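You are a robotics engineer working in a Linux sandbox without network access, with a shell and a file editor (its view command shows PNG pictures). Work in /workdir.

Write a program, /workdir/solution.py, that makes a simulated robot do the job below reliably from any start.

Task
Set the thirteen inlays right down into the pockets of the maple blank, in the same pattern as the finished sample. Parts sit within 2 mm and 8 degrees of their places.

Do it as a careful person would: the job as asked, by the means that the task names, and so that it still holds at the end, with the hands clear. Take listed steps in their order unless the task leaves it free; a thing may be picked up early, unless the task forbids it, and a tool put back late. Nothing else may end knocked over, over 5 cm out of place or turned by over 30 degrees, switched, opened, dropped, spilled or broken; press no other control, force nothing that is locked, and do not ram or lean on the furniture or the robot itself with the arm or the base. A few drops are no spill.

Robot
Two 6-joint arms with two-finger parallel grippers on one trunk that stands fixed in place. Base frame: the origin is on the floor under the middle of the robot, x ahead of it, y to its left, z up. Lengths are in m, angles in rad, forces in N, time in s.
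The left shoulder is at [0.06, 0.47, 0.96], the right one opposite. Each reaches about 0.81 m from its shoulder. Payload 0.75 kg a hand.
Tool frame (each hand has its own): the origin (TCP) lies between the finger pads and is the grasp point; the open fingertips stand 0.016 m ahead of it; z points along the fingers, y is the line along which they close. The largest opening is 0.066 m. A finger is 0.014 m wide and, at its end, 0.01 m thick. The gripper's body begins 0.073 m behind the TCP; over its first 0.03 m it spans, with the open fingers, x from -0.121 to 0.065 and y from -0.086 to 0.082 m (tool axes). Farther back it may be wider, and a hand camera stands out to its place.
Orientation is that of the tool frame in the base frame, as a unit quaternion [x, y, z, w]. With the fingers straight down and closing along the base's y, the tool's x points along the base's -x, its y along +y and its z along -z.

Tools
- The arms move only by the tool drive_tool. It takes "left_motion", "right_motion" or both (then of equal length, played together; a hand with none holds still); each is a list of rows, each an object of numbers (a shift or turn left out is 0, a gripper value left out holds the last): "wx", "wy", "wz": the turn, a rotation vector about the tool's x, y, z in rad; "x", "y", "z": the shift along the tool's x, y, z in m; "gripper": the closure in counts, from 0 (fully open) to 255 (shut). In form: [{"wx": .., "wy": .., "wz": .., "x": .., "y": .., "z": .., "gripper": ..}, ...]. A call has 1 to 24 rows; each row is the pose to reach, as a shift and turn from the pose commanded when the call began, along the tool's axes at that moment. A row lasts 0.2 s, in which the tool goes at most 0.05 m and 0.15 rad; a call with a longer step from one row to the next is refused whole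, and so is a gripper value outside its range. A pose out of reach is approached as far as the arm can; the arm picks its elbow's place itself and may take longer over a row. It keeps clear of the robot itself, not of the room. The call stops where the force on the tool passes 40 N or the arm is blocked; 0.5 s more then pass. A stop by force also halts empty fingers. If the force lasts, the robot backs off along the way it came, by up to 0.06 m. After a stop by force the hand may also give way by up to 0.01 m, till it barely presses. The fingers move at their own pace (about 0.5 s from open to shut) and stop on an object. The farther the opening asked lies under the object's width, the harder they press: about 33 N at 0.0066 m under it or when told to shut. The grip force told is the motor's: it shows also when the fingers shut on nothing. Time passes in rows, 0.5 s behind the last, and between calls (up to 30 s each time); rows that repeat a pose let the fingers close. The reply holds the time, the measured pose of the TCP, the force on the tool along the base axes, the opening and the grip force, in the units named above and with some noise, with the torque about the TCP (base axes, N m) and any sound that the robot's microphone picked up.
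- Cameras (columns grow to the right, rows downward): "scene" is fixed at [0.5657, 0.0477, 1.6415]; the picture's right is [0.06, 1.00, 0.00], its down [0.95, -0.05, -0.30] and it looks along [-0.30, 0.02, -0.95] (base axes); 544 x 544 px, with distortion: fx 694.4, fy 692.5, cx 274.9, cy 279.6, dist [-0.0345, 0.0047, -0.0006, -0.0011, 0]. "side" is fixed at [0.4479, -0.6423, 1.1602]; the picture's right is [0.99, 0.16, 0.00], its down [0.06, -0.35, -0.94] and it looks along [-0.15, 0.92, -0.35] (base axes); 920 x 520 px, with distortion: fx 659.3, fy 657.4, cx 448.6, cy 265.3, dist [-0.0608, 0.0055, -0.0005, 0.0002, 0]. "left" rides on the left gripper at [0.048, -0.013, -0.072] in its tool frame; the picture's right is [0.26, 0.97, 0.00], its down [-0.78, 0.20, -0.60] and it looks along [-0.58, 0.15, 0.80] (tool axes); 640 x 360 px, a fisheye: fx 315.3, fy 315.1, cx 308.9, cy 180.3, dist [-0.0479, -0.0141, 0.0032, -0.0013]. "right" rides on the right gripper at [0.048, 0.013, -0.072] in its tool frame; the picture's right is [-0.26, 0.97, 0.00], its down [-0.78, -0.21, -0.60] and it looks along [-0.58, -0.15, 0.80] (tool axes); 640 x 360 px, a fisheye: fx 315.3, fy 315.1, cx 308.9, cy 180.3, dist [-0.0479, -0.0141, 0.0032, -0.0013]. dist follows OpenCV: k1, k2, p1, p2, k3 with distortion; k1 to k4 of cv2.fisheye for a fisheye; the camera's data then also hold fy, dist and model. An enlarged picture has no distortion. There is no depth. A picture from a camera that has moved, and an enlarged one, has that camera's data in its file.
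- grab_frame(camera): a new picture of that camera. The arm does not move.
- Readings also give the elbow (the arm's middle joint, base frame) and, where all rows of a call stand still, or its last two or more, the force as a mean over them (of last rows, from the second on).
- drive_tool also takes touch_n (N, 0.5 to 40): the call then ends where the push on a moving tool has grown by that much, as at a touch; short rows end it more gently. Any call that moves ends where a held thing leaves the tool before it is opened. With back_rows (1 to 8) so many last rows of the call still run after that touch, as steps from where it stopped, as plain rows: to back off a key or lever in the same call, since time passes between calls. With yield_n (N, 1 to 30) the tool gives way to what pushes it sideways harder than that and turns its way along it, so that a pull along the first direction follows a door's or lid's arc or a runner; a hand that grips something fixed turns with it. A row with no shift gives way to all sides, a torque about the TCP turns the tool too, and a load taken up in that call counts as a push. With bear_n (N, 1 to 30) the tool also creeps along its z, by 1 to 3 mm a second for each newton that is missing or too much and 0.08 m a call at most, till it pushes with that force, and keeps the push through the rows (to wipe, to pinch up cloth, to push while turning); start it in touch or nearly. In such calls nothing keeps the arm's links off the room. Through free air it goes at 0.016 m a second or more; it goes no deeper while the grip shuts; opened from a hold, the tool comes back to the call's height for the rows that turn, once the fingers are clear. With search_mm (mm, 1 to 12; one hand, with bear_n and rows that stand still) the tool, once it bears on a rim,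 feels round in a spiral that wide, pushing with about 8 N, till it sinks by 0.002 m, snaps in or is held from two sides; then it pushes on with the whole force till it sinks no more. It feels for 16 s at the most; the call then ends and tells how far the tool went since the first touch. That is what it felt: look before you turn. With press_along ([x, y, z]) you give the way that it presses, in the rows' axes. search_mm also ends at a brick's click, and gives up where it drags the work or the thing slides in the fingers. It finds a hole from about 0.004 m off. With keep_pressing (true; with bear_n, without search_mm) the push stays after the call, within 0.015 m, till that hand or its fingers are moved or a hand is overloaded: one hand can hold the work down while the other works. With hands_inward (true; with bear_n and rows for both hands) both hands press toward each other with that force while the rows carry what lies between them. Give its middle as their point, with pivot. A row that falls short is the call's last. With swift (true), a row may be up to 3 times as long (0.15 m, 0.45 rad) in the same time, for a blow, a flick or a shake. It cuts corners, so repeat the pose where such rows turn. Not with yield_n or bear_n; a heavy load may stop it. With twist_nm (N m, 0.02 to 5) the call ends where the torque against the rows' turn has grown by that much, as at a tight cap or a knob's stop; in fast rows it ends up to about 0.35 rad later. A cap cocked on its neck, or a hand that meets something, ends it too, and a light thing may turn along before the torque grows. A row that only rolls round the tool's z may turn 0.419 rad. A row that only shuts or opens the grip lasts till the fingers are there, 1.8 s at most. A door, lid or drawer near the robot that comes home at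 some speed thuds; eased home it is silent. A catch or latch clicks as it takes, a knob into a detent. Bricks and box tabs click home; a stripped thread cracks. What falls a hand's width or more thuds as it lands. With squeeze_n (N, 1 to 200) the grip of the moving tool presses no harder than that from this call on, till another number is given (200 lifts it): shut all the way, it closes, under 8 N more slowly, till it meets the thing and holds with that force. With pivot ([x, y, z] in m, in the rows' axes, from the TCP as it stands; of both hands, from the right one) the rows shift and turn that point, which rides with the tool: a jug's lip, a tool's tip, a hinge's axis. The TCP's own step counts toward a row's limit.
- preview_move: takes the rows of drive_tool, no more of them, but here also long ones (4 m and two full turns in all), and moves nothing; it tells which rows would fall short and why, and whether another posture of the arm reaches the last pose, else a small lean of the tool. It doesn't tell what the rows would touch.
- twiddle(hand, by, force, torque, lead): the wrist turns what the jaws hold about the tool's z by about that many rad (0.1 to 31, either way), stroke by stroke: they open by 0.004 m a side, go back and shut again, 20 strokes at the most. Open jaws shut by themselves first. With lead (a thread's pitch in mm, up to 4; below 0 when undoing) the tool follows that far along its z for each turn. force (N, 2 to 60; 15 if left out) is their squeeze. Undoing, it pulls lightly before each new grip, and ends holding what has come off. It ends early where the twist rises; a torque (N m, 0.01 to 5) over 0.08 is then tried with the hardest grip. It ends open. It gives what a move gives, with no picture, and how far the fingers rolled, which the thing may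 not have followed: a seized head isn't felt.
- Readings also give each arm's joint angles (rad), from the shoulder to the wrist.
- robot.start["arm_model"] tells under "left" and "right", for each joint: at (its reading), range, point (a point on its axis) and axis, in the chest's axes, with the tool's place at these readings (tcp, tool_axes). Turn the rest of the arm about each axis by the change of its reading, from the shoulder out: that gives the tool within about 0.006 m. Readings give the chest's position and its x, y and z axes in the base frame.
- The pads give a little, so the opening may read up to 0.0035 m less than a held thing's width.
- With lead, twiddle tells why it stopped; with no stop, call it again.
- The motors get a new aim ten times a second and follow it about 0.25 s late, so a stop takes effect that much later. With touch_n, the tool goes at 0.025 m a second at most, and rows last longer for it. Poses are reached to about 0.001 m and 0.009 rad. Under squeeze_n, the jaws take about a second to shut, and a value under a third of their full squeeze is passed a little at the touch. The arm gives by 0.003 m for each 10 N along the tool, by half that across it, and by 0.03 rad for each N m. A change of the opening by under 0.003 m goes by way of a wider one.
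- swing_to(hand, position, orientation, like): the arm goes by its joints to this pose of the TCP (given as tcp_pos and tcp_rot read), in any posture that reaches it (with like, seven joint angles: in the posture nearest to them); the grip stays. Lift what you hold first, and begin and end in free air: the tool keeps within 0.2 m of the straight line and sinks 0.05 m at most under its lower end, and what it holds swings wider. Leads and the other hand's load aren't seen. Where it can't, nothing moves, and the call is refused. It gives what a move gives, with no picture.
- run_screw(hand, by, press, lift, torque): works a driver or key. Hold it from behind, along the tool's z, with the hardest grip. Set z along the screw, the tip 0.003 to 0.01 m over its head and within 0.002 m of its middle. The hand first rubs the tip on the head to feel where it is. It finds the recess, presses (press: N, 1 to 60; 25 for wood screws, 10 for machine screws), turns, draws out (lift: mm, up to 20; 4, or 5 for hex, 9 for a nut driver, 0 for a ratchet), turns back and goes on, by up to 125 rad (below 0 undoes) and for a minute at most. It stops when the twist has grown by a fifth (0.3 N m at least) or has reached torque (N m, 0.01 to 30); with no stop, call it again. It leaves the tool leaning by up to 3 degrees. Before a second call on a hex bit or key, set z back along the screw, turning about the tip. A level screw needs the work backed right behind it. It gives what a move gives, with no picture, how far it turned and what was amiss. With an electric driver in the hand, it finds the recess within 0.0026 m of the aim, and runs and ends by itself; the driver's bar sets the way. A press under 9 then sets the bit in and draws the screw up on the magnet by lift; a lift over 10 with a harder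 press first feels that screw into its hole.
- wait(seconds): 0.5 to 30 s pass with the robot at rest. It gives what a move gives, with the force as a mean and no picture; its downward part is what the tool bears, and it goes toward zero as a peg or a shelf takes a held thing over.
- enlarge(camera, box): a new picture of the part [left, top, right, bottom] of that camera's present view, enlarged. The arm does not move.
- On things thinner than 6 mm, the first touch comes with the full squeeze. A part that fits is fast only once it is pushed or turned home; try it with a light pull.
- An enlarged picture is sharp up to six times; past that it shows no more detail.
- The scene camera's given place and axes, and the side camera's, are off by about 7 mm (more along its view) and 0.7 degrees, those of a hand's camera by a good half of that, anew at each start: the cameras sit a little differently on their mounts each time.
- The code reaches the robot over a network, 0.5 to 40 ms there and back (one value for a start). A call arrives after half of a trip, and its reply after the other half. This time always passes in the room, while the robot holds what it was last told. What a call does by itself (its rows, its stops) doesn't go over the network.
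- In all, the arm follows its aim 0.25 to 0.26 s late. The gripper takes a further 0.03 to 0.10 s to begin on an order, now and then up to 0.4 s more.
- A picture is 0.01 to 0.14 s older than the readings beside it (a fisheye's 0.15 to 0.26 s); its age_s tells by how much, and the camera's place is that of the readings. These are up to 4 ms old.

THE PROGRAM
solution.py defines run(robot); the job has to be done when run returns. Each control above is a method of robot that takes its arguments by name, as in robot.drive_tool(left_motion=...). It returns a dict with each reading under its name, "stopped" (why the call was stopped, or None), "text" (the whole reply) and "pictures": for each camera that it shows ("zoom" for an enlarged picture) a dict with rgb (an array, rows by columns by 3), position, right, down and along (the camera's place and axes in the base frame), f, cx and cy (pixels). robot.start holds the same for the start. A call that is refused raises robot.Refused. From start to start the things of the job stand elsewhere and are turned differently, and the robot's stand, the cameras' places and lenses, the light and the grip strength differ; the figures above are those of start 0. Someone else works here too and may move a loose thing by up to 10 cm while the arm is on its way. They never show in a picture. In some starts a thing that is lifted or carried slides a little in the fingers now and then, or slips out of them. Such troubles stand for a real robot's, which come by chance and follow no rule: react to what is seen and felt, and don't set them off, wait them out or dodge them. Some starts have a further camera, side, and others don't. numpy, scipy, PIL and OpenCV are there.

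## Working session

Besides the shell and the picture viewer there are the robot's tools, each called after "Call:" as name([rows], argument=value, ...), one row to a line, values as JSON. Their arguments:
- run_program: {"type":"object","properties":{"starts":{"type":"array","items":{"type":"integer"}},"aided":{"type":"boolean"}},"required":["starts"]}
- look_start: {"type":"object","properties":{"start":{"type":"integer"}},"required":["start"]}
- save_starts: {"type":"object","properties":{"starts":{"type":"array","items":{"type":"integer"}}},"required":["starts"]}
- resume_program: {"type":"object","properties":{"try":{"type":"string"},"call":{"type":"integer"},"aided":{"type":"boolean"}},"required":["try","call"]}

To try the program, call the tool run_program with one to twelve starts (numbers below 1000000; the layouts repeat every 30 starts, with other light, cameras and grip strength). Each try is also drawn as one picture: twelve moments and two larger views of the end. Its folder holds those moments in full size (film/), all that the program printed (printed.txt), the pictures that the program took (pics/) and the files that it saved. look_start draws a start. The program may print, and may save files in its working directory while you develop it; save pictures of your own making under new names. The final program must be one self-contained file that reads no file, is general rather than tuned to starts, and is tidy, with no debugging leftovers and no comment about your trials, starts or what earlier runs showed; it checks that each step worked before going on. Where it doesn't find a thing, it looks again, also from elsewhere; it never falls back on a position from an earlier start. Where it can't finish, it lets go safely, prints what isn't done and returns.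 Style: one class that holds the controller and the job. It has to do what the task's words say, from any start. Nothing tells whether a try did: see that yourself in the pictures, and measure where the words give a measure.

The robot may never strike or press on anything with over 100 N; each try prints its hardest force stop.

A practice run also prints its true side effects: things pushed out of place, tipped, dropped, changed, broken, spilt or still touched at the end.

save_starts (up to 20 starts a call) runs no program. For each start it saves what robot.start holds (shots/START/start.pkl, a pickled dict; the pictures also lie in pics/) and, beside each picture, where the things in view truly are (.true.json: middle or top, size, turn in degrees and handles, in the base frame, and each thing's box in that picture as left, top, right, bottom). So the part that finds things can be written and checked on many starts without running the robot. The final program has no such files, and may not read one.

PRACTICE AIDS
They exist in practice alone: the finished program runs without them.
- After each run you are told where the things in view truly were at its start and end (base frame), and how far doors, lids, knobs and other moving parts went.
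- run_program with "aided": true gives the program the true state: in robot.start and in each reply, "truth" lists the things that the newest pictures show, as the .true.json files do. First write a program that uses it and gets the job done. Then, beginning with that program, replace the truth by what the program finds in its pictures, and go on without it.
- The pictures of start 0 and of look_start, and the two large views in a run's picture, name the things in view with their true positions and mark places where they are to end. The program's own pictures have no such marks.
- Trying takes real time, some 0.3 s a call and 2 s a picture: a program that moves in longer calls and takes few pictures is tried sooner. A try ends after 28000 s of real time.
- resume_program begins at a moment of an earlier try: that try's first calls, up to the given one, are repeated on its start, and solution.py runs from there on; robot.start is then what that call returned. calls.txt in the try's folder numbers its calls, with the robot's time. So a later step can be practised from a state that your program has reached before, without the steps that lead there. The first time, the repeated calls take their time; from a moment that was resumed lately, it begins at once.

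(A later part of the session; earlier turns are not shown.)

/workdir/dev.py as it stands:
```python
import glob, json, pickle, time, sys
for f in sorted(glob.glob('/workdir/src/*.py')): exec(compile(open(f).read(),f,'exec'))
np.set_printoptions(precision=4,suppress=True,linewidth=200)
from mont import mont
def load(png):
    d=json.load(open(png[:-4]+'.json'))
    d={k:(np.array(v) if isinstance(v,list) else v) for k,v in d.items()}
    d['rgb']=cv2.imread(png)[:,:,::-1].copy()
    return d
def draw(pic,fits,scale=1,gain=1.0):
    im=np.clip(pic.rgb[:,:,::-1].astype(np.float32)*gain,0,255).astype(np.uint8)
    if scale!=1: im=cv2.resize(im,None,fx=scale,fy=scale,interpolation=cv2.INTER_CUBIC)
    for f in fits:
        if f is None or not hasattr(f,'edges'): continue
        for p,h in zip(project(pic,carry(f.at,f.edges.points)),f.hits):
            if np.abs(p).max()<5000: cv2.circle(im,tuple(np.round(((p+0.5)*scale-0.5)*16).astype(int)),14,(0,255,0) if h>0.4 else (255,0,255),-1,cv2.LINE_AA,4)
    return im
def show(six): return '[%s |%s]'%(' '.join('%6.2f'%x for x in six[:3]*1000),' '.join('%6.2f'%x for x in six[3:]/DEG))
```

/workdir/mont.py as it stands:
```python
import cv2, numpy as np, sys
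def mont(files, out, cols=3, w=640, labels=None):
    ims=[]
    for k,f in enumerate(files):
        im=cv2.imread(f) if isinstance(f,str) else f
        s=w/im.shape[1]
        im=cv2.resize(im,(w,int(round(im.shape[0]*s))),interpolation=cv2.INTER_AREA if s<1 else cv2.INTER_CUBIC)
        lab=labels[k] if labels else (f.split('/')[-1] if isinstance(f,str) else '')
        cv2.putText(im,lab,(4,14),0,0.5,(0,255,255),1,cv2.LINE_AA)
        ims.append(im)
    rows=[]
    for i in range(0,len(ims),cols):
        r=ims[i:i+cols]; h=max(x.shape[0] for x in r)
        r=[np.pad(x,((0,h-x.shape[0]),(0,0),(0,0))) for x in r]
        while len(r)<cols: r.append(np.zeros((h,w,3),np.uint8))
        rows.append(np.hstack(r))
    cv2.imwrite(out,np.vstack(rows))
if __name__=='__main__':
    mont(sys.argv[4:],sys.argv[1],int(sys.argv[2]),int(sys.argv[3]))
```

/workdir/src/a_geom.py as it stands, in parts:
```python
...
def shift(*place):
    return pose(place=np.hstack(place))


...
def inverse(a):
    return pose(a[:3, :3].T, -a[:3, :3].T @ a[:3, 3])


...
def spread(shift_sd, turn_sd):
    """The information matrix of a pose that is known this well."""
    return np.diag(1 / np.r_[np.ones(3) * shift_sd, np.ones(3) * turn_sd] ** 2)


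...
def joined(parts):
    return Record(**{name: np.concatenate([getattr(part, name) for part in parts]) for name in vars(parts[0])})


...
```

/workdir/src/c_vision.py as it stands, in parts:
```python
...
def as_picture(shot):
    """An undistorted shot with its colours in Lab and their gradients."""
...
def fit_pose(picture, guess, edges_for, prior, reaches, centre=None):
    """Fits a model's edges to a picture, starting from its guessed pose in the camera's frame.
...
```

View /workdir/pics/a.png

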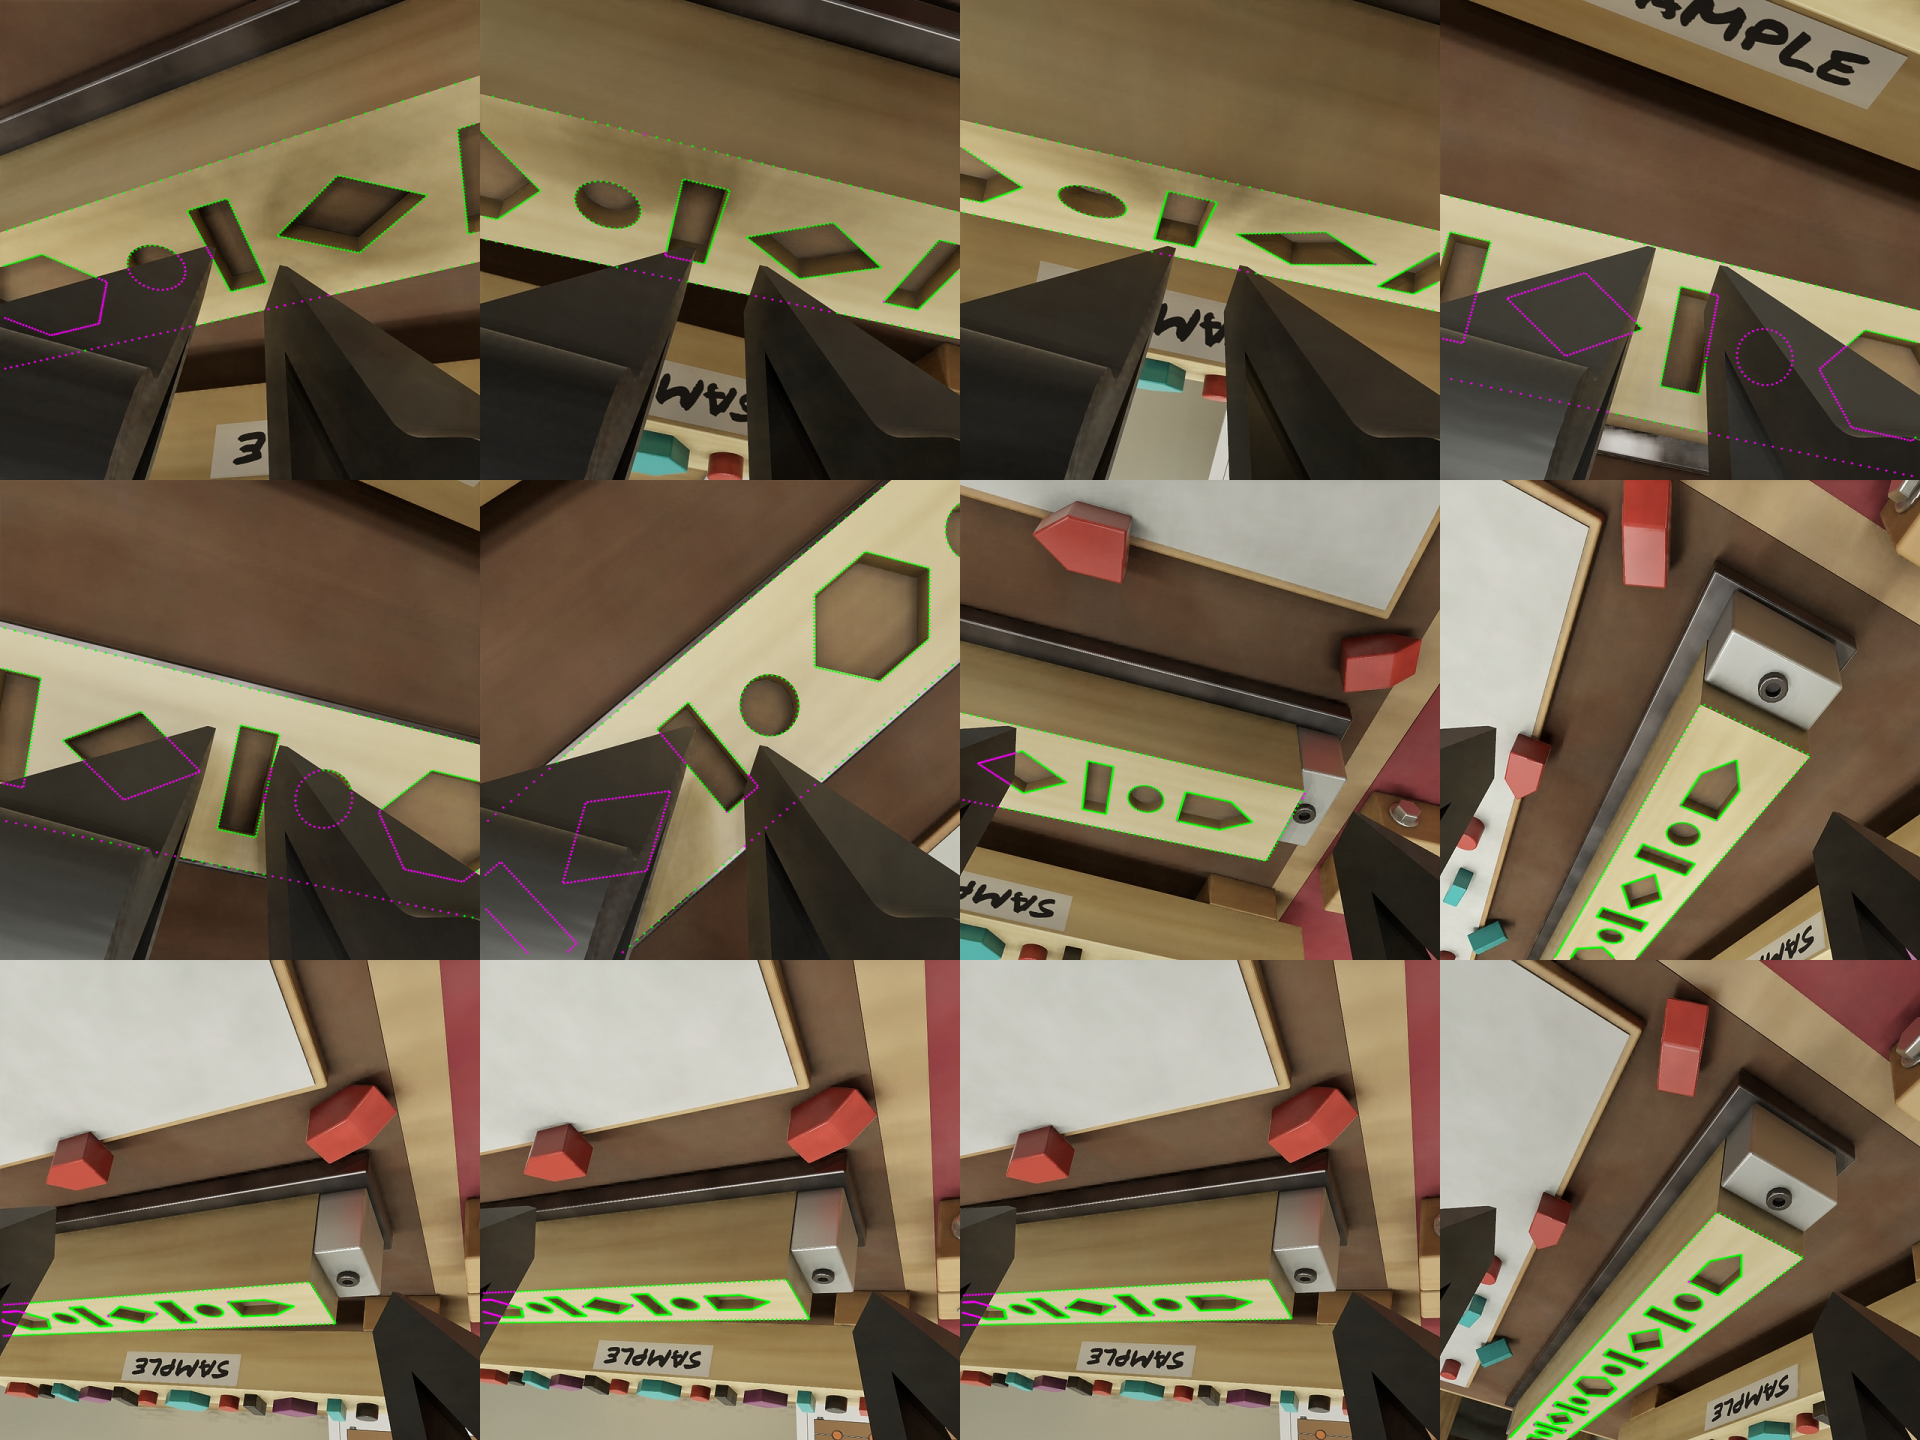

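```bash
cd /workdir; cat > t2.py <<'EOF'
from dev import *
data=pickle.load(open('cal1.pkl','rb'))
B0=shift(0.553,0.035,0.788)
ALL=joined(POCKET_EDGES+[BLANK_EDGES])
acc={}
for run,q,cam,at,fit,p in data:
    if fit.support<0.4: continue
    pic=as_picture(p); t=time.time()
    f2=fit_pose(pic,fit.at,lambda T:ALL,spread(0.03,0.1),[0.5*MM]*3)
    C=np.linalg.inv(f2.information); 
    if run[-2:]!='60': print(run,show(gap(at,B0@inverse(fit.at))),show(gap(at,B0@inverse(f2.at))),(np.sqrt(np.diag(C))[3:]/DEG).round(2),'%.2f %.2f'%(f2.support,time.time()-t),pic.f)
    e=f2.edges; ok=f2.hits>0.5
    for P,o,b,m in zip(e.points[ok],e.outward[ok],e.brighter[ok],f2.misses[ok]):
        k=int(np.argmin([abs(P[1]-a[1,3]) - np.abs(OUTLINES[s][:,1]).max() for s,a in POCKETS])) if b else -1
        ang=int(np.round(np.arctan2(o[1],o[0])/DEG/(90 if k<0 or POCKETS[k][0]=='dot' else 1))*(90 if k<0 or POCKETS[k][0]=='dot' else 1))%360
        acc.setdefault(k,{}).setdefault(ang,[]).append(m)
for k in sorted(acc): print(k,POCKETS[k][0],{a:round(float(np.mean(v))*1000,2) for a,v in sorted(acc[k].items())})
EOF
python3 t2.py
```

```text
004_start0 [ -3.48   5.16   4.25 |  0.35   0.62  -1.44] [ -3.47   5.18   4.26 |  0.35   0.63  -1.45] [0.16 0.17 0.11] 0.69 0.04 762.4
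004_start0 [ -3.11   4.17   1.93 |  1.32   0.63  -0.53] [ -3.11   4.16   1.93 |  1.32   0.63  -0.53] [0.09 0.11 0.1 ] 0.86 0.04 762.4
004_start0 [ -2.20   4.12   0.71 |  1.40   0.09  -0.01] [ -2.20   4.13   0.71 |  1.40   0.09  -0.01] [0.06 0.08 0.13] 0.92 0.03 762.4
004_start0 [ -3.01   1.26   3.89 |  2.60  -0.82   0.48] [ -2.94   1.30   3.92 |  2.59  -0.79   0.48] [0.2  0.5  0.07] 0.41 0.02 762.4
004_start0 [  5.01   1.57   4.36 |  1.84   2.56  -0.44] [  5.76   1.60   4.35 |  1.82   2.90  -0.44] [0.2  0.71 0.04] 0.55 0.02 762.4
004_start0 [ -1.42   1.93   2.73 |  1.10   0.08  -1.27] [ -1.99   1.80   2.86 |  1.17  -0.18  -1.25] [0.14 0.5  0.04] 0.52 0.02 762.4
006_start0 [ -6.46   1.75   4.18 |  0.79   0.63   0.03] [ -6.45   1.62   4.15 |  0.82   0.63   0.05] [0.25 0.19 0.23] 0.76 0.02 677.3
006_start0 [ -4.77   3.03   7.18 | -0.19   0.88  -0.59] [ -4.74   3.04   7.22 | -0.18   0.90  -0.59] [0.11 0.28 0.05] 0.94 0.03 677.3
006_start0 [ -9.90   1.61   4.36 |  0.80   0.58  -0.38] [ -9.87   1.63   4.34 |  0.80   0.58  -0.39] [0.09 0.13 0.19] 0.80 0.03 677.3
006_start0 [ -9.78   1.79   4.01 |  0.68   0.39   0.03] [ -9.75   1.81   3.99 |  0.68   0.39   0.02] [0.09 0.13 0.19] 0.80 0.03 677.3
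006_start0 [ -8.84   1.45   3.33 |  0.75   0.35  -0.12] [ -8.81   1.47   3.32 |  0.75   0.35  -0.12] [0.09 0.13 0.2 ] 0.80 0.03 677.3
006_start0 [ -7.51   4.63   4.54 | -0.69   0.15  -0.30] [ -7.50   4.64   4.56 | -0.69   0.15  -0.29] [0.05 0.19 0.04] 0.95 0.04 677.3
006_start0 [ -1.60   6.20   3.58 | -0.73  -0.23  -1.67] [ -1.60   6.20   3.58 | -0.73  -0.23  -1.67] [0.04 0.14 0.06] 0.94 0.05 677.3
006_start0 [ -7.85   1.49   1.85 | -1.26   0.10  -1.07] [ -7.87   1.49   1.84 | -1.26   0.09  -1.07] [0.06 0.27 0.03] 0.95 0.06 677.3
006_start0 [ -5.30   9.55   5.97 | -0.71   1.18  -2.16] [ -5.31   9.54   6.03 | -0.70   1.20  -2.15] [0.31 0.44 0.25] 0.40 0.03 677.3
006_start30 [  2.13   3.91   0.85 |  1.34   0.66  -0.49] [  2.13   3.97   0.87 |  1.33   0.67  -0.50] [0.24 0.19 0.22] 0.84 0.03 677.3
006_start30 [  0.20  -1.84   3.64 |  0.27   0.18   0.77] [  0.21  -1.84   3.65 |  0.28   0.18   0.77] [0.1  0.27 0.05] 0.94 0.04 677.3
006_start30 [  7.87   5.67   2.98 |  1.49   1.08  -2.01] [  7.87   5.67   2.98 |  1.49   1.08  -2.01] [0.09 0.13 0.17] 0.89 0.03 677.3
006_start30 [  1.38   4.25   1.73 |  1.06   0.30  -0.15] [  1.39   4.26   1.72 |  1.06   0.30  -0.15] [0.09 0.13 0.18] 0.88 0.02 677.3
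006_start30 [  1.14   3.20   2.62 |  0.99   0.11  -0.08] [  1.16   3.21   2.61 |  0.99   0.11  -0.08] [0.09 0.13 0.18] 0.88 0.03 677.3
006_start30 [ -1.26   1.23   1.33 | -0.77  -0.65   0.65] [ -1.25   1.23   1.34 | -0.77  -0.65   0.65] [0.05 0.19 0.03] 0.95 0.03 677.3
006_start30 [ 17.94   9.38   1.28 | -0.72  -0.68  -3.48] [ 17.94   9.38   1.29 | -0.72  -0.68  -3.48] [0.04 0.14 0.05] 0.94 0.05 677.3
006_start30 [ -1.90  -5.86  -6.95 | -2.37  -0.74  -1.87] [ -1.90  -5.86  -6.95 | -2.37  -0.74  -1.87] [0.06 0.25 0.03] 0.95 0.03 677.3
-1 arrow {0: 0.06, 90: -0.24, 180: 0.05, 270: -0.08}
0 arrow {0: -0.06, 90: -0.24, 180: -0.18, 215: -0.2, 325: -0.19}
1 dot {0: -0.1, 90: -0.06, 180: -0.09, 270: -0.13}
2 bar {0: -0.09, 90: -0.05, 180: -0.08, 270: -0.13}
3 diamond {33: -0.16, 147: -0.16, 213: -0.12, 327: -0.11}
4 bar {0: -0.12, 90: -0.19, 180: -0.09, 270: -0.03}
5 dot {0: -0.11, 90: -0.11, 180: -0.06, 270: -0.02}
6 lozenge {0: -0.09, 51: -0.12, 129: -0.14, 180: -0.1, 231: -0.07, 309: -0.1}
7 dot {0: -0.03, 90: -0.04, 180: -0.01, 270: -0.01}
8 bar {0: -0.06, 90: -0.05, 180: -0.06, 270: -0.13}
9 diamond {33: -0.07, 147: -0.1, 213: -0.08, 327: -0.09}
10 bar {0: -0.07, 90: -0.13, 180: -0.06, 270: -0.05}
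11 dot {0: 0.02, 90: 0.09, 180: 0.02, 270: -0.05}
12 arrow {0: -0.07, 35: 0.09, 145: 0.05, 180: -0.04, 270: -0.3}
```

```bash
cd /workdir && ls -la . src exp runs && cat src/a_geom.py src/b_things.py
```

```text
.:
total 46468
drwxr-xr-x  9 agent agent     4096 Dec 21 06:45 .
drwxr-xr-x 22 root  root      4096 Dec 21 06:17 ..
drwx------  3 agent agent     4096 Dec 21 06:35 .config
-rw-r--r--  1 agent agent 47516192 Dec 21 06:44 cal1.pkl
-rw-r--r--  1 agent agent     1042 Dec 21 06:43 dev.py
drwxr-xr-x  2 agent agent     4096 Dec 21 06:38 exp
-rw-r--r--  1 agent agent      529 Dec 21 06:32 kin.py
-rw-r--r--  1 agent agent      884 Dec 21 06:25 mont.py
drwxr-xr-x  2 agent agent     4096 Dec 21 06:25 pics
drwxr-xr-x 10 agent agent     4096 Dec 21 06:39 runs
drwxr-xr-x 32 agent agent     4096 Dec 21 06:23 shots
-rw-r--r--  1 agent agent     5930 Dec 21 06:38 solution.py
drwxr-xr-x  2 agent agent     4096 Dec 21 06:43 src
drwxr-xr-x  3 agent agent     4096 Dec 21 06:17 start0
-rw-r--r--  1 agent agent     1293 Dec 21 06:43 t1.py
-rw-r--r--  1 agent agent     1062 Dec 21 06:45 t2.py

exp:
total 24
drwxr-xr-x 2 agent agent 4096 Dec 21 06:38 .
drwxr-xr-x 9 agent agent 4096 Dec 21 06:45 ..
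-rw-r--r-- 1 agent agent 4068 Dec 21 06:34 base.py
-rw-r--r-- 1 agent agent 1541 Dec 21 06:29 e1.py
-rw-r--r-- 1 agent agent  822 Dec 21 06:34 e2.py
-rw-r--r-- 1 agent agent 1862 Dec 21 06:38 e3.py

runs:
total 40
drwxr-xr-x 10 agent agent 4096 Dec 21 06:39 .
drwxr-xr-x  9 agent agent 4096 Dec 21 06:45 ..
drwxr-xr-x  4 agent agent 4096 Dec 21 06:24 003_start0
drwxr-xr-x  4 agent agent 4096 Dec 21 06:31 004_start0
drwxr-xr-x  4 agent agent 4096 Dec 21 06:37 005_start0
drwxr-xr-x  4 agent agent 4096 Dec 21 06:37 005_start14
drwxr-xr-x  4 agent agent 4096 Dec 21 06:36 005_start7
drwxr-xr-x  4 agent agent 4096 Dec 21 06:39 006_start0
drwxr-xr-x  4 agent agent 4096 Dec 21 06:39 006_start30
drwxr-xr-x  4 agent agent 4096 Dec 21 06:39 006_start60

src:
total 28
drwxr-xr-x 2 agent agent 4096 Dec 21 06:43 .
drwxr-xr-x 9 agent agent 4096 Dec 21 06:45 ..
-rw-r--r-- 1 agent agent 7164 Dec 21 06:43 a_geom.py
-rw-r--r-- 1 agent agent 1085 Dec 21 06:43 b_things.py
-rw-r--r-- 1 agent agent 7783 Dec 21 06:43 c_vision.py
"""Sets thirteen inlays into the pockets of the maple blank, in the pattern of the sample.

Lengths are in metres and angles in radians; a pose is a 4 x 4 matrix. The hand frame is the tool
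frame moved forward to the fingertips. The blank's frame lies in the middle of its top face, with y
along the row of pockets. An inlay's frame lies in its middle, with the axes it has when it is set.
"""
import itertools
from types import SimpleNamespace as Record

import cv2
import numpy as np
from scipy import ndimage
from scipy.spatial.transform import Rotation

cv2.setNumThreads(1)

MM = 0.001
DEG = np.pi / 180
UP = np.array([0.0, 0.0, 1.0])


# ---------------------------------------------------------------- poses

def unit(v):
    v = np.asarray(v, float)
    return v / np.maximum(np.linalg.norm(v, axis=-1, keepdims=True), 1e-12)


def pose(rotation=np.eye(3), place=(0, 0, 0)):
    out = np.eye(4)
    out[:3, :3], out[:3, 3] = rotation, place
    return out


def shift(*place):
    return pose(place=np.hstack(place))


def turn(vector):
    return pose(cv2.Rodrigues(np.asarray(vector, float))[0])


def about(axis, angle):
    return turn(np.eye(3)['xyz'.index(axis)] * angle)


def inverse(a):
    return pose(a[:3, :3].T, -a[:3, :3].T @ a[:3, 3])


def carry(a, points):
    return np.asarray(points) @ a[:3, :3].T + a[:3, 3]


def twist(a):
    """The shift and the rotation vector of a pose, as six numbers."""
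    return np.r_[a[:3, 3], Rotation.from_matrix(a[:3, :3]).as_rotvec()]


def untwist(six):
    return shift(six[:3]) @ turn(six[3:])


def gap(a, b):
    """Shift and turn, along the base axes, that take pose a to pose b."""
    return np.r_[b[:3, 3] - a[:3, 3], Rotation.from_matrix(b[:3, :3] @ a[:3, :3].T).as_rotvec()]


def moved(a, six):
    """Pose a, shifted and turned about its own origin along the base axes."""
    return pose(turn(six[3:])[:3, :3] @ a[:3, :3], a[:3, 3] + six[:3])


def spread(shift_sd, turn_sd):
    """The information matrix of a pose that is known this well."""
    return np.diag(1 / np.r_[np.ones(3) * shift_sd, np.ones(3) * turn_sd] ** 2)


# ---------------------------------------------------------------- solids

def ring(radius, count=36):
    angles = np.arange(count) * 2 * np.pi / count
    return radius * np.c_[np.cos(angles), np.sin(angles)]


def side_normals(outline):
    along = unit(np.roll(outline, -1, 0) - outline)
    return np.c_[along[:, 1], -along[:, 0]]


def grown(outline, by):
    """A convex, counter-clockwise outline with each side moved outward."""
    after = side_normals(outline)
    before = np.roll(after, 1, 0)
    return outline + by * (before + after) / (1 + (before * after).sum(1))[:, None]


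def beads(a, b, step):
    count = max(1, int(np.linalg.norm(b - a) / step))
    return a + (b - a) * ((np.arange(count) + 0.5) / count)[:, None]


def frustum(low, high, radius=0.0, step=0.7 * MM):
    """A convex solid between two matching polygons, its edges rounded, with points along its edges."""
    count, corners = len(low), np.vstack([low, high])
    after = np.roll(np.arange(count), -1)
    anchors = np.vstack([low, low[:1], high[:1]])
    normals = unit(np.vstack([np.cross(low[after] - low, high - low),
                              np.cross(low[1] - low[0], low[2] - low[1]),
                              np.cross(high[1] - high[0], high[2] - high[1])]))
    normals *= np.sign(((anchors - corners.mean(0)) * normals).sum(1))[:, None]
    rows = []
    for i, k in enumerate(after):
        for a, b, faces in ((low[i], low[k], (i, count)), (high[i], high[k], (i, count + 1)),
                            (low[k], high[k], (i, k))):
            rows += [np.r_[point, unit(b - a), normals[faces[0]], normals[faces[1]]] for point in beads(a, b, step)]
    points, tangents, first, second = np.split(np.array(rows), 4, axis=1)
    return Record(corners=corners, normals=normals, levels=(anchors * normals).sum(1) + radius, radius=radius,
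                  points=points, tangents=tangents, first=first, second=second)


def prism(outline, bottom, top, radius=0.0, step=0.7 * MM):
    core = grown(outline, -radius)
    ones = np.ones(len(core))
    return frustum(np.c_[core, ones * (bottom + radius)], np.c_[core, ones * (top - radius)], radius, step)


def rectangle(half_x, half_y):
    return np.array([[half_x, -half_y], [half_x, half_y], [-half_x, half_y], [-half_x, -half_y]])


def clearance(solid, at, points):
    """How far each point lies outside the solid (below zero: inside)."""
    return (carry(inverse(at), points) @ solid.normals.T - solid.levels).max(-1)


def hidden(points, eye, bodies, margin=0.0):
    """Which points one of the bodies, pairs of a solid and its pose, hides from the eye."""
    out = np.zeros(len(points), bool)
    for solid, at in bodies:
        back = inverse(at)
        start = carry(back, eye) @ solid.normals.T - solid.levels - margin
        rate = carry(back, points) @ solid.normals.T - solid.levels - margin - start
        crossing = -start / np.where(np.abs(rate) < 1e-12, 1e-12, rate)
        enters = np.where(rate < 0, crossing, 0).max(1)
        leaves = np.where(rate >= 0, crossing, 1).min(1)
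        out |= np.maximum(enters, 0) < np.minimum(leaves, 1)
    return out


def visible_edges(solid, eye, creases=True):
    """The edges that an eye, given in the solid's frame, sees: its outline and, less sharply, its creases."""
    view = unit(eye - solid.points)
    first, second = (solid.first * view).sum(1), (solid.second * view).sum(1)
    rim = first * second < 0
    sharp = (solid.first * solid.second).sum(1) < 0.9
    keep = rim | (creases & sharp & (first > 0.1) & (second > 0.1))
    middle = unit(solid.first + solid.second)
    across = unit(np.cross(solid.tangents, view))
    across *= np.sign((across * middle).sum(1))[:, None]
    outward = np.where(rim[:, None], across, middle)
    return Record(points=(solid.points + outward * solid.radius)[keep], tangents=solid.tangents[keep],
                  outward=across[keep], brighter=np.zeros(keep.sum()), rim=rim[keep],
                  blur=np.where(rim, 0.05 * MM, 0.3 * MM)[keep])


def some(edges, keep):
    return Record(**{name: value[keep] for name, value in vars(edges).items()})


def placed(edges, at):
    turned = {name: getattr(edges, name) @ at[:3, :3].T for name in ('tangents', 'outward')}
    return Record(**{**vars(edges), **turned, 'points': carry(at, edges.points)})


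def joined(parts):
    return Record(**{name: np.concatenate([getattr(part, name) for part in parts]) for name in vars(parts[0])})


def flat_edges(outline, brighter, blur, step=0.7 * MM):
    """The edges of an outline in the plane z = 0; brighter is 1 where the outside is the brighter side."""
    rows = [np.r_[point, 0, unit(b - a), 0, normal, 0]
            for a, b, normal in zip(outline, np.roll(outline, -1, 0), side_normals(outline))
            for point in beads(a, b, step)]
    points, tangents, outward = np.split(np.array(rows), 3, axis=1)
    ones = np.ones(len(points))
    return Record(points=points, tangents=tangents, outward=outward, brighter=ones * brighter, rim=ones > 0,
                  blur=ones * blur)


# ---------------------------------------------------------------- the things of the job

THICKNESS = 13 * MM
OUTLINES = {
    'dot': ring(6 * MM),
    'bar': rectangle(11 * MM, 4 * MM),
    'diamond': np.array([[9, 0], [0, 14], [-9, 0], [0, -14]]) * MM,
    'lozenge': np.array([[11, -7], [11, 7], [0, 16], [-11, 7], [-11, -7], [0, -16]]) * MM,
    'arrow': np.array([[7, -13], [7, 3], [0, 13], [-7, 3], [-7, -13]]) * MM,
}
SOLIDS = {shape: prism(outline, -THICKNESS / 2, THICKNESS / 2, 0.5 * MM) for shape, outline in OUTLINES.items()}
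HALF_ROW = [('dot', 29), ('bar', 46), ('diamond', 71), ('bar', 96), ('dot', 113), ('arrow', 139)]
POCKETS = ([(shape, shift(0, -y * MM, 0) @ about('z', np.pi)) for shape, y in HALF_ROW[::-1]]
           + [('lozenge', pose())] + [(shape, shift(0, y * MM, 0)) for shape, y in HALF_ROW])
POCKET_PLAY = 0.3 * MM
POCKET_DEPTH = 6 * MM
BLANK_TOP = rectangle(19 * MM, 165 * MM)
POCKET_EDGES = [placed(flat_edges(grown(OUTLINES[shape], POCKET_PLAY), 1, 0.03 * MM), at) for shape, at in POCKETS]
BLANK_EDGES = flat_edges(BLANK_TOP, 0, 0.1 * MM, 2 * MM)
```

```bash
cd /workdir && cat src/c_vision.py dev.py exp/base.py
```

```text
# ---------------------------------------------------------------- pictures

def as_picture(shot):
    """An undistorted shot with its colours in Lab and their gradients."""
    axes = np.c_[shot['right'], shot['down'], shot['along']]
    lab = cv2.GaussianBlur(cv2.cvtColor(shot['rgb'].astype(np.float32) / 255, cv2.COLOR_RGB2Lab), (0, 0), 0.8)
    return Record(rgb=shot['rgb'], lab=lab, f=shot['f'], centre=np.array([shot['cx'], shot['cy']]) - 0.5,
                  at=pose(Rotation.from_matrix(axes).as_matrix(), shot['position']),
                  slope_x=cv2.Sobel(lab, -1, 1, 0, scale=0.125), slope_y=cv2.Sobel(lab, -1, 0, 1, scale=0.125))


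def project(picture, seen):
    """Pixels of points that are given in the camera's frame."""
    return picture.f * seen[..., :2] / np.maximum(seen[..., 2:], 1e-4) + picture.centre


def pixels(picture, points):
    return project(picture, carry(inverse(picture.at), points))


def on_plane(picture, pixel, height):
    ray = np.concatenate([(pixel - picture.centre) / picture.f, np.ones_like(pixel[..., :1])], -1)
    ray = ray @ picture.at[:3, :3].T
    return picture.at[:3, 3] + ray * (height - picture.at[2, 3]) / ray[..., 2:]


def inside(picture, pixel, border=3):
    return ((pixel > border) & (pixel < np.array(picture.rgb.shape[1::-1]) - 1 - border)).all(-1)


def sample(image, pixel):
    grid = np.clip(pixel, -1e4, 1e4).astype(np.float32).reshape(len(pixel), -1, 2)
    values = cv2.remap(image, grid, None, cv2.INTER_LINEAR, borderMode=cv2.BORDER_REPLICATE)
    return values.reshape(pixel.shape[:-1] + image.shape[2:])


def pixel_steps(picture, seen, directions):
    return picture.f * (directions[:, :2] - seen[:, :2] * directions[:, 2:] / seen[:, 2:]) / seen[:, 2:]


def edge_normals(picture, edges):
    """Unit normals in the picture, pointing outward, of edges given in the camera's frame."""
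    along = unit(pixel_steps(picture, edges.points, edges.tangents))
    normals = np.c_[along[:, 1], -along[:, 0]]
    outward = (normals * pixel_steps(picture, edges.points, edges.outward)).sum(1)
    return normals * np.where(outward < 0, -1, 1)[:, None]


def edge_strength(picture, pixel, normals, brighter):
    """How clearly, from 0 to 1, and how steeply the colour changes along the normals at these pixels."""
    dx, dy = sample(picture.slope_x, pixel), sample(picture.slope_y, pixel)
    nx, ny = normals[:, None, :1], normals[:, None, 1:]
    across, along = dx * nx + dy * ny, dx * ny - dy * nx
    steep = np.linalg.norm(across, axis=-1) * (across[..., 0] * brighter[:, None] >= 0)
    net = np.maximum(steep - np.linalg.norm(along, axis=-1), 0) ** 2
    return net / (net + 1.0), steep


def fit_pose(picture, guess, edges_for, prior, reaches, centre=None):
    """Fits a model's edges to a picture, starting from its guessed pose in the camera's frame.

    edges_for(pose) gives the visible edges in the model's frame. prior is the information on the pose round
    centre (or the guess), in the model's frame. Each of reaches is one round's search width. The result holds the
    pose, the information that the picture gave, and the share of the edge points that lie on an edge.
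    """
    centre = guess if centre is None else centre
    fit = Record(at=guess, information=np.zeros((6, 6)), support=0.0, count=0)
    for reach in reaches:
        edges = edges_for(fit.at)
        edges = some(edges, inside(picture, project(picture, carry(fit.at, edges.points))))
        if len(edges.points) < 8:
            return Record(at=guess, information=np.zeros((6, 6)), support=0.0, count=0)
        seen = placed(edges, fit.at)
        start, normals = project(picture, seen.points), edge_normals(picture, seen)
        scale = picture.f / seen.points[:, 2]
        width = int(np.clip(reach * np.median(scale), 4, 70))
        offsets = np.arange(-width - 1, width + 2.0)
        clear, steep = edge_strength(picture, start[:, None] + offsets[:, None] * normals[:, None], normals,
                                     edges.brighter)
        before, here, after = steep[:, :-2], steep[:, 1:-1], steep[:, 2:]
        peaks = clear[:, 1:-1] * ((here > before) & (here >= after))
        best = np.argsort(-peaks * here, axis=1)[:, :5]
        found = offsets[1:-1] + np.clip(0.5 * (after - before) / np.maximum(2 * here - before - after, 1e-6), -1, 1)
        found, peaks = np.take_along_axis(found, best, 1), np.take_along_axis(peaks, best, 1)
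        noise = np.hypot(0.6, edges.blur * scale)
        for slack in width * np.array([0.5, 0.35, 0.25, 0.17, 0.12, 0.08, 0.05]):
            points = carry(fit.at, edges.points)
            misses = found - ((project(picture, points) - start) * normals).sum(1)[:, None]
            sd = np.hypot(noise, slack)
            shares = peaks * np.exp(-0.5 * (misses / (1.5 * sd[:, None])) ** 2)
            total = shares.sum(1)
            miss = (shares * misses).sum(1) / (total + 1e-12)
            weight = total / (total + 0.25) / sd ** 2 / 4
            pull = np.c_[normals, -(normals * points[:, :2]).sum(1) / points[:, 2]] * picture.f / points[:, 2:]
            pull = pull @ fit.at[:3, :3]
            rows = np.c_[pull, np.cross(edges.points, pull)]
            fit.information = rows.T @ (rows * weight[:, None])
            away = twist(inverse(centre) @ fit.at)
            fit.at = fit.at @ untwist(np.linalg.solve(fit.information + prior, rows.T @ (weight * miss) - prior @ away))
        fit.edges, fit.hits = edges, (peaks * np.exp(-0.5 * (misses / (2 * noise[:, None])) ** 2)).max(1)
        fit.misses = miss / scale
        fit.support, fit.count = fit.hits[edges.rim].mean() if edges.rim.any() else 0.0, int(edges.rim.sum())
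    return fit


def plan_view(picture, image, frame, half, step):
    """The image as it would look straight down on the plane z = 0 of frame; rows run along x, columns along y."""
    x, y = (np.arange(-h, h + step / 2, step) for h in half)
    seen = inverse(picture.at) @ frame
    lens = np.array([[picture.f, 0, picture.centre[0]], [0, picture.f, picture.centre[1]], [0, 0, 1]])
    warp = lens @ seen[:3, [0, 1, 3]] @ np.array([[0, step, x[0]], [step, 0, y[0]], [0, 0, 1]])
    return cv2.warpPerspective(image, warp, (len(y), len(x)), flags=cv2.INTER_LINEAR | cv2.WARP_INVERSE_MAP)


def blank_template(step):
    """Bright wood with dark pockets, as weights that sum to nothing."""
    fine = 0.25 * MM
    half = np.ceil(BLANK_TOP.max(0) / step) * step - 2 * step
    size = np.round((2 * half + step) / step).astype(int)
    image = np.ones(size * int(round(step / fine)), np.float32)
    for shape, at in POCKETS:
        outline = OUTLINES[shape] @ at[:2, :2].T + at[:2, 3]
        cv2.fillPoly(image, [np.round((outline + half + step / 2) / fine)[:, ::-1].astype(np.int32)], 0)
    image = cv2.resize(image, size[::-1].tolist(), interpolation=cv2.INTER_AREA)
    return image - image.mean()


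def contrast(picture, size, mask=None):
    """How much brighter each pixel is than its surroundings, clipped."""
    light = picture.lab[..., 0]
    out = np.clip((cv2.GaussianBlur(light, (0, 0), size / 8) - cv2.GaussianBlur(light, (0, 0), size)) / 12, -1, 1)
    return out if mask is None else out * ~mask


def match_blank(picture, image, frame, search, step=2 * MM, template=blank_template(2 * MM)):
    """The best match for the blank in the plane of frame, with frame's heading and within search of it."""
    half = (np.array(template.shape) - 1) / 2 * step + np.round(np.array(search) / step) * step
    scores = cv2.matchTemplate(plan_view(picture, image, frame, half, step), template, cv2.TM_CCORR)
    best = np.array(np.unravel_index(scores.argmax(), scores.shape))
    return scores.max() / np.abs(template).sum(), frame @ shift((best - (np.array(scores.shape) - 1) / 2) * step, 0)


import glob, json, pickle, time, sys
for f in sorted(glob.glob('/workdir/src/*.py')): exec(compile(open(f).read(),f,'exec'))
np.set_printoptions(precision=4,suppress=True,linewidth=200)
from mont import mont
def load(png):
    d=json.load(open(png[:-4]+'.json'))
    d={k:(np.array(v) if isinstance(v,list) else v) for k,v in d.items()}
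    d['rgb']=cv2.imread(png)[:,:,::-1].copy()
    return d
def draw(pic,fits,scale=1,gain=1.0):
    im=np.clip(pic.rgb[:,:,::-1].astype(np.float32)*gain,0,255).astype(np.uint8)
    if scale!=1: im=cv2.resize(im,None,fx=scale,fy=scale,interpolation=cv2.INTER_CUBIC)
    for f in fits:
        if f is None or not hasattr(f,'edges'): continue
        for p,h in zip(project(pic,carry(f.at,f.edges.points)),f.hits):
            if np.abs(p).max()<5000: cv2.circle(im,tuple(np.round(((p+0.5)*scale-0.5)*16).astype(int)),14,(0,255,0) if h>0.4 else (255,0,255),-1,cv2.LINE_AA,4)
    return im
def show(six): return '[%s |%s]'%(' '.join('%6.2f'%x for x in six[:3]*1000),' '.join('%6.2f'%x for x in six[3:]/DEG))
import numpy as np, pickle, time, cv2
from scipy.spatial.transform import Rotation as Rot
np.set_printoptions(precision=4,suppress=True,linewidth=200)
def unit(v): v=np.asarray(v,float); return v/np.linalg.norm(v)
def rv(v): return Rot.from_rotvec(v).as_matrix()
def toolR(az,tilt,up):
    """fingers lean by tilt toward azimuth az; up: camera on the upper side"""
    d=np.array([np.cos(az),np.sin(az),0]); z=d*np.sin(tilt)+np.array([0,0,-np.cos(tilt)])
    x=d*np.cos(tilt)+np.array([0,0,np.sin(tilt)])
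    if not up: x=-x
    return np.stack([x,np.cross(z,x),z],1)
class B:
    def __init__(s,robot):
        s.r=robot; s.st=robot.start; s.log=[]
    def pose(s,h): return np.array(s.st[h+'_tcp_pos']),Rot.from_quat(s.st[h+'_tcp_rot']).as_matrix()
    def note(s,r,tag):
        s.st=r; s.log.append((tag,{k:v for k,v in r.items() if k not in('pictures',)}))
        if r['stopped']: print('STOP',tag,r['stopped'])
        return r
    def rel(s,h,dp,dw=(0,0,0),g=None,step=0.03,hold=0,**k):
        p,R=s.pose(h); dp=R.T@np.asarray(dp,float); dw=R.T@np.asarray(dw,float)
        n=int(max(1,np.ceil(np.linalg.norm(dp)/step),np.ceil(np.linalg.norm(dw)/0.12)))
        rows=[dict(zip(('x','y','z','wx','wy','wz'),map(float,np.r_[dp,dw]*min(1,(i+1)/n)))) for i in range(n+hold)]
        if g is not None:
            for r in rows: r['gripper']=g
        return s.note(s.r.drive_tool(**{h+'_motion':rows},**k),('rel',h,dp,dw))
    def to(s,h,P,Q,**k):
        p,R=s.pose(h); return s.rel(h,np.asarray(P)-p,Rot.from_matrix(Q@R.T).as_rotvec(),**k)
    def swing(s,h,P,Q,like=None):
        k={} if like is None else {'like':list(map(float,like))}
        return s.note(s.r.swing_to(hand=h,position=list(map(float,P)),orientation=Rot.from_matrix(Q).as_quat().tolist(),**k),('swing',h,P,Q))
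    def err(s,h,P,Q):
        p,R=s.pose(h); return np.round((p-P)*1000,1),np.round(np.degrees(Rot.from_matrix(R@Q.T).as_rotvec()),2)
    def zoom(s,c,box):
        r=s.r.enlarge(camera=c,box=[int(b) for b in box]); p=r['pictures']['zoom']
        s.log.append((('zoom',c,box),p)); return p
    def save(s): pickle.dump(s.log,open('log.pkl','wb'))
SH={'left':np.array([0.06,0.47,0.96]),'right':np.array([0.06,-0.47,0.96])}
SG={'left':np.array([-1,1,1,-1,1,-1.]),'right':np.ones(6)}
def Rx(a): c,s=np.cos(a),np.sin(a); return np.array([[1,0,0],[0,c,-s],[0,s,c]])
def Ry(a): c,s=np.cos(a),np.sin(a); return np.array([[c,0,s],[0,1,0],[-s,0,c]])
def Rz(a): c,s=np.cos(a),np.sin(a); return np.array([[c,-s,0],[s,c,0],[0,0,1]])
UP=np.array([0.06,0,0.3]); FORE=0.3; HAND=0.2
def fk(h,q):
    a=np.asarray(q)*SG[h]
    R=Rz(a[0])@Ry(a[1]); p=SH[h]+R@UP
    R=R@Ry(a[2]); p=p+R[:,2]*FORE
    R=R@Rz(a[3])@Ry(a[4])@Rz(a[5])
    return p+R[:,2]*HAND,R
def ik(h,P,Q):
    w=P-Q[:,2]*HAND-SH[h]; a0=np.arctan2(w[1],w[0]); d=np.linalg.norm(w); u=np.linalg.norm(UP); off=np.arctan2(UP[0],UP[2])
    c=(d*d-u*u-FORE**2)/(2*u*FORE)
    if c>1: return None
    e=np.arccos(c); a2=e+off
    a1=np.arctan2(np.hypot(w[0],w[1]),w[2])-np.arctan2(FORE*np.sin(e),u+FORE*np.cos(e))-off
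    M=(Rz(a0)@Ry(a1+a2)).T@Q
    return np.array([a0,a1,a2,np.arctan2(M[1,2],M[0,2]),np.arccos(M[2,2]),np.arctan2(M[2,1],-M[2,0])])*SG[h]
def q6(r,h): return np.array(r[h+'_joint angles'])[[0,1,3,4,5,6]]
class J(B):
    """tracks the command in joint space"""
    def __init__(s,robot): B.__init__(s,robot); s.c={}
    def jswing(s,h,q):
        P,Q=fk(h,q); r=s.r.swing_to(hand=h,position=P.tolist(),orientation=Rot.from_matrix(Q).as_quat().tolist(),like=np.insert(q,2,0).tolist())
        s.c[h]=np.array(q); return s.note(r,('j',h,np.array(q)))
    def jrows(s,h,qs,g=None,**k):
        P,Q=fk(h,s.c[h]); rows=[]
        for q in qs:
            p,R=fk(h,q); rows.append(dict(zip(('x','y','z','wx','wy','wz'),map(float,np.r_[Q.T@(p-P),Rot.from_matrix(Q.T@R).as_rotvec()]))))
            if g is not None: rows[-1]['gripper']=g
        s.c[h]=np.array(qs[-1]); return s.note(s.r.drive_tool(**{h+'_motion':rows},**k),('j',h,s.c[h].copy()))
    def jwait(s,h,t): return s.note(s.r.wait(seconds=t),('j',h,s.c[h].copy()))
```

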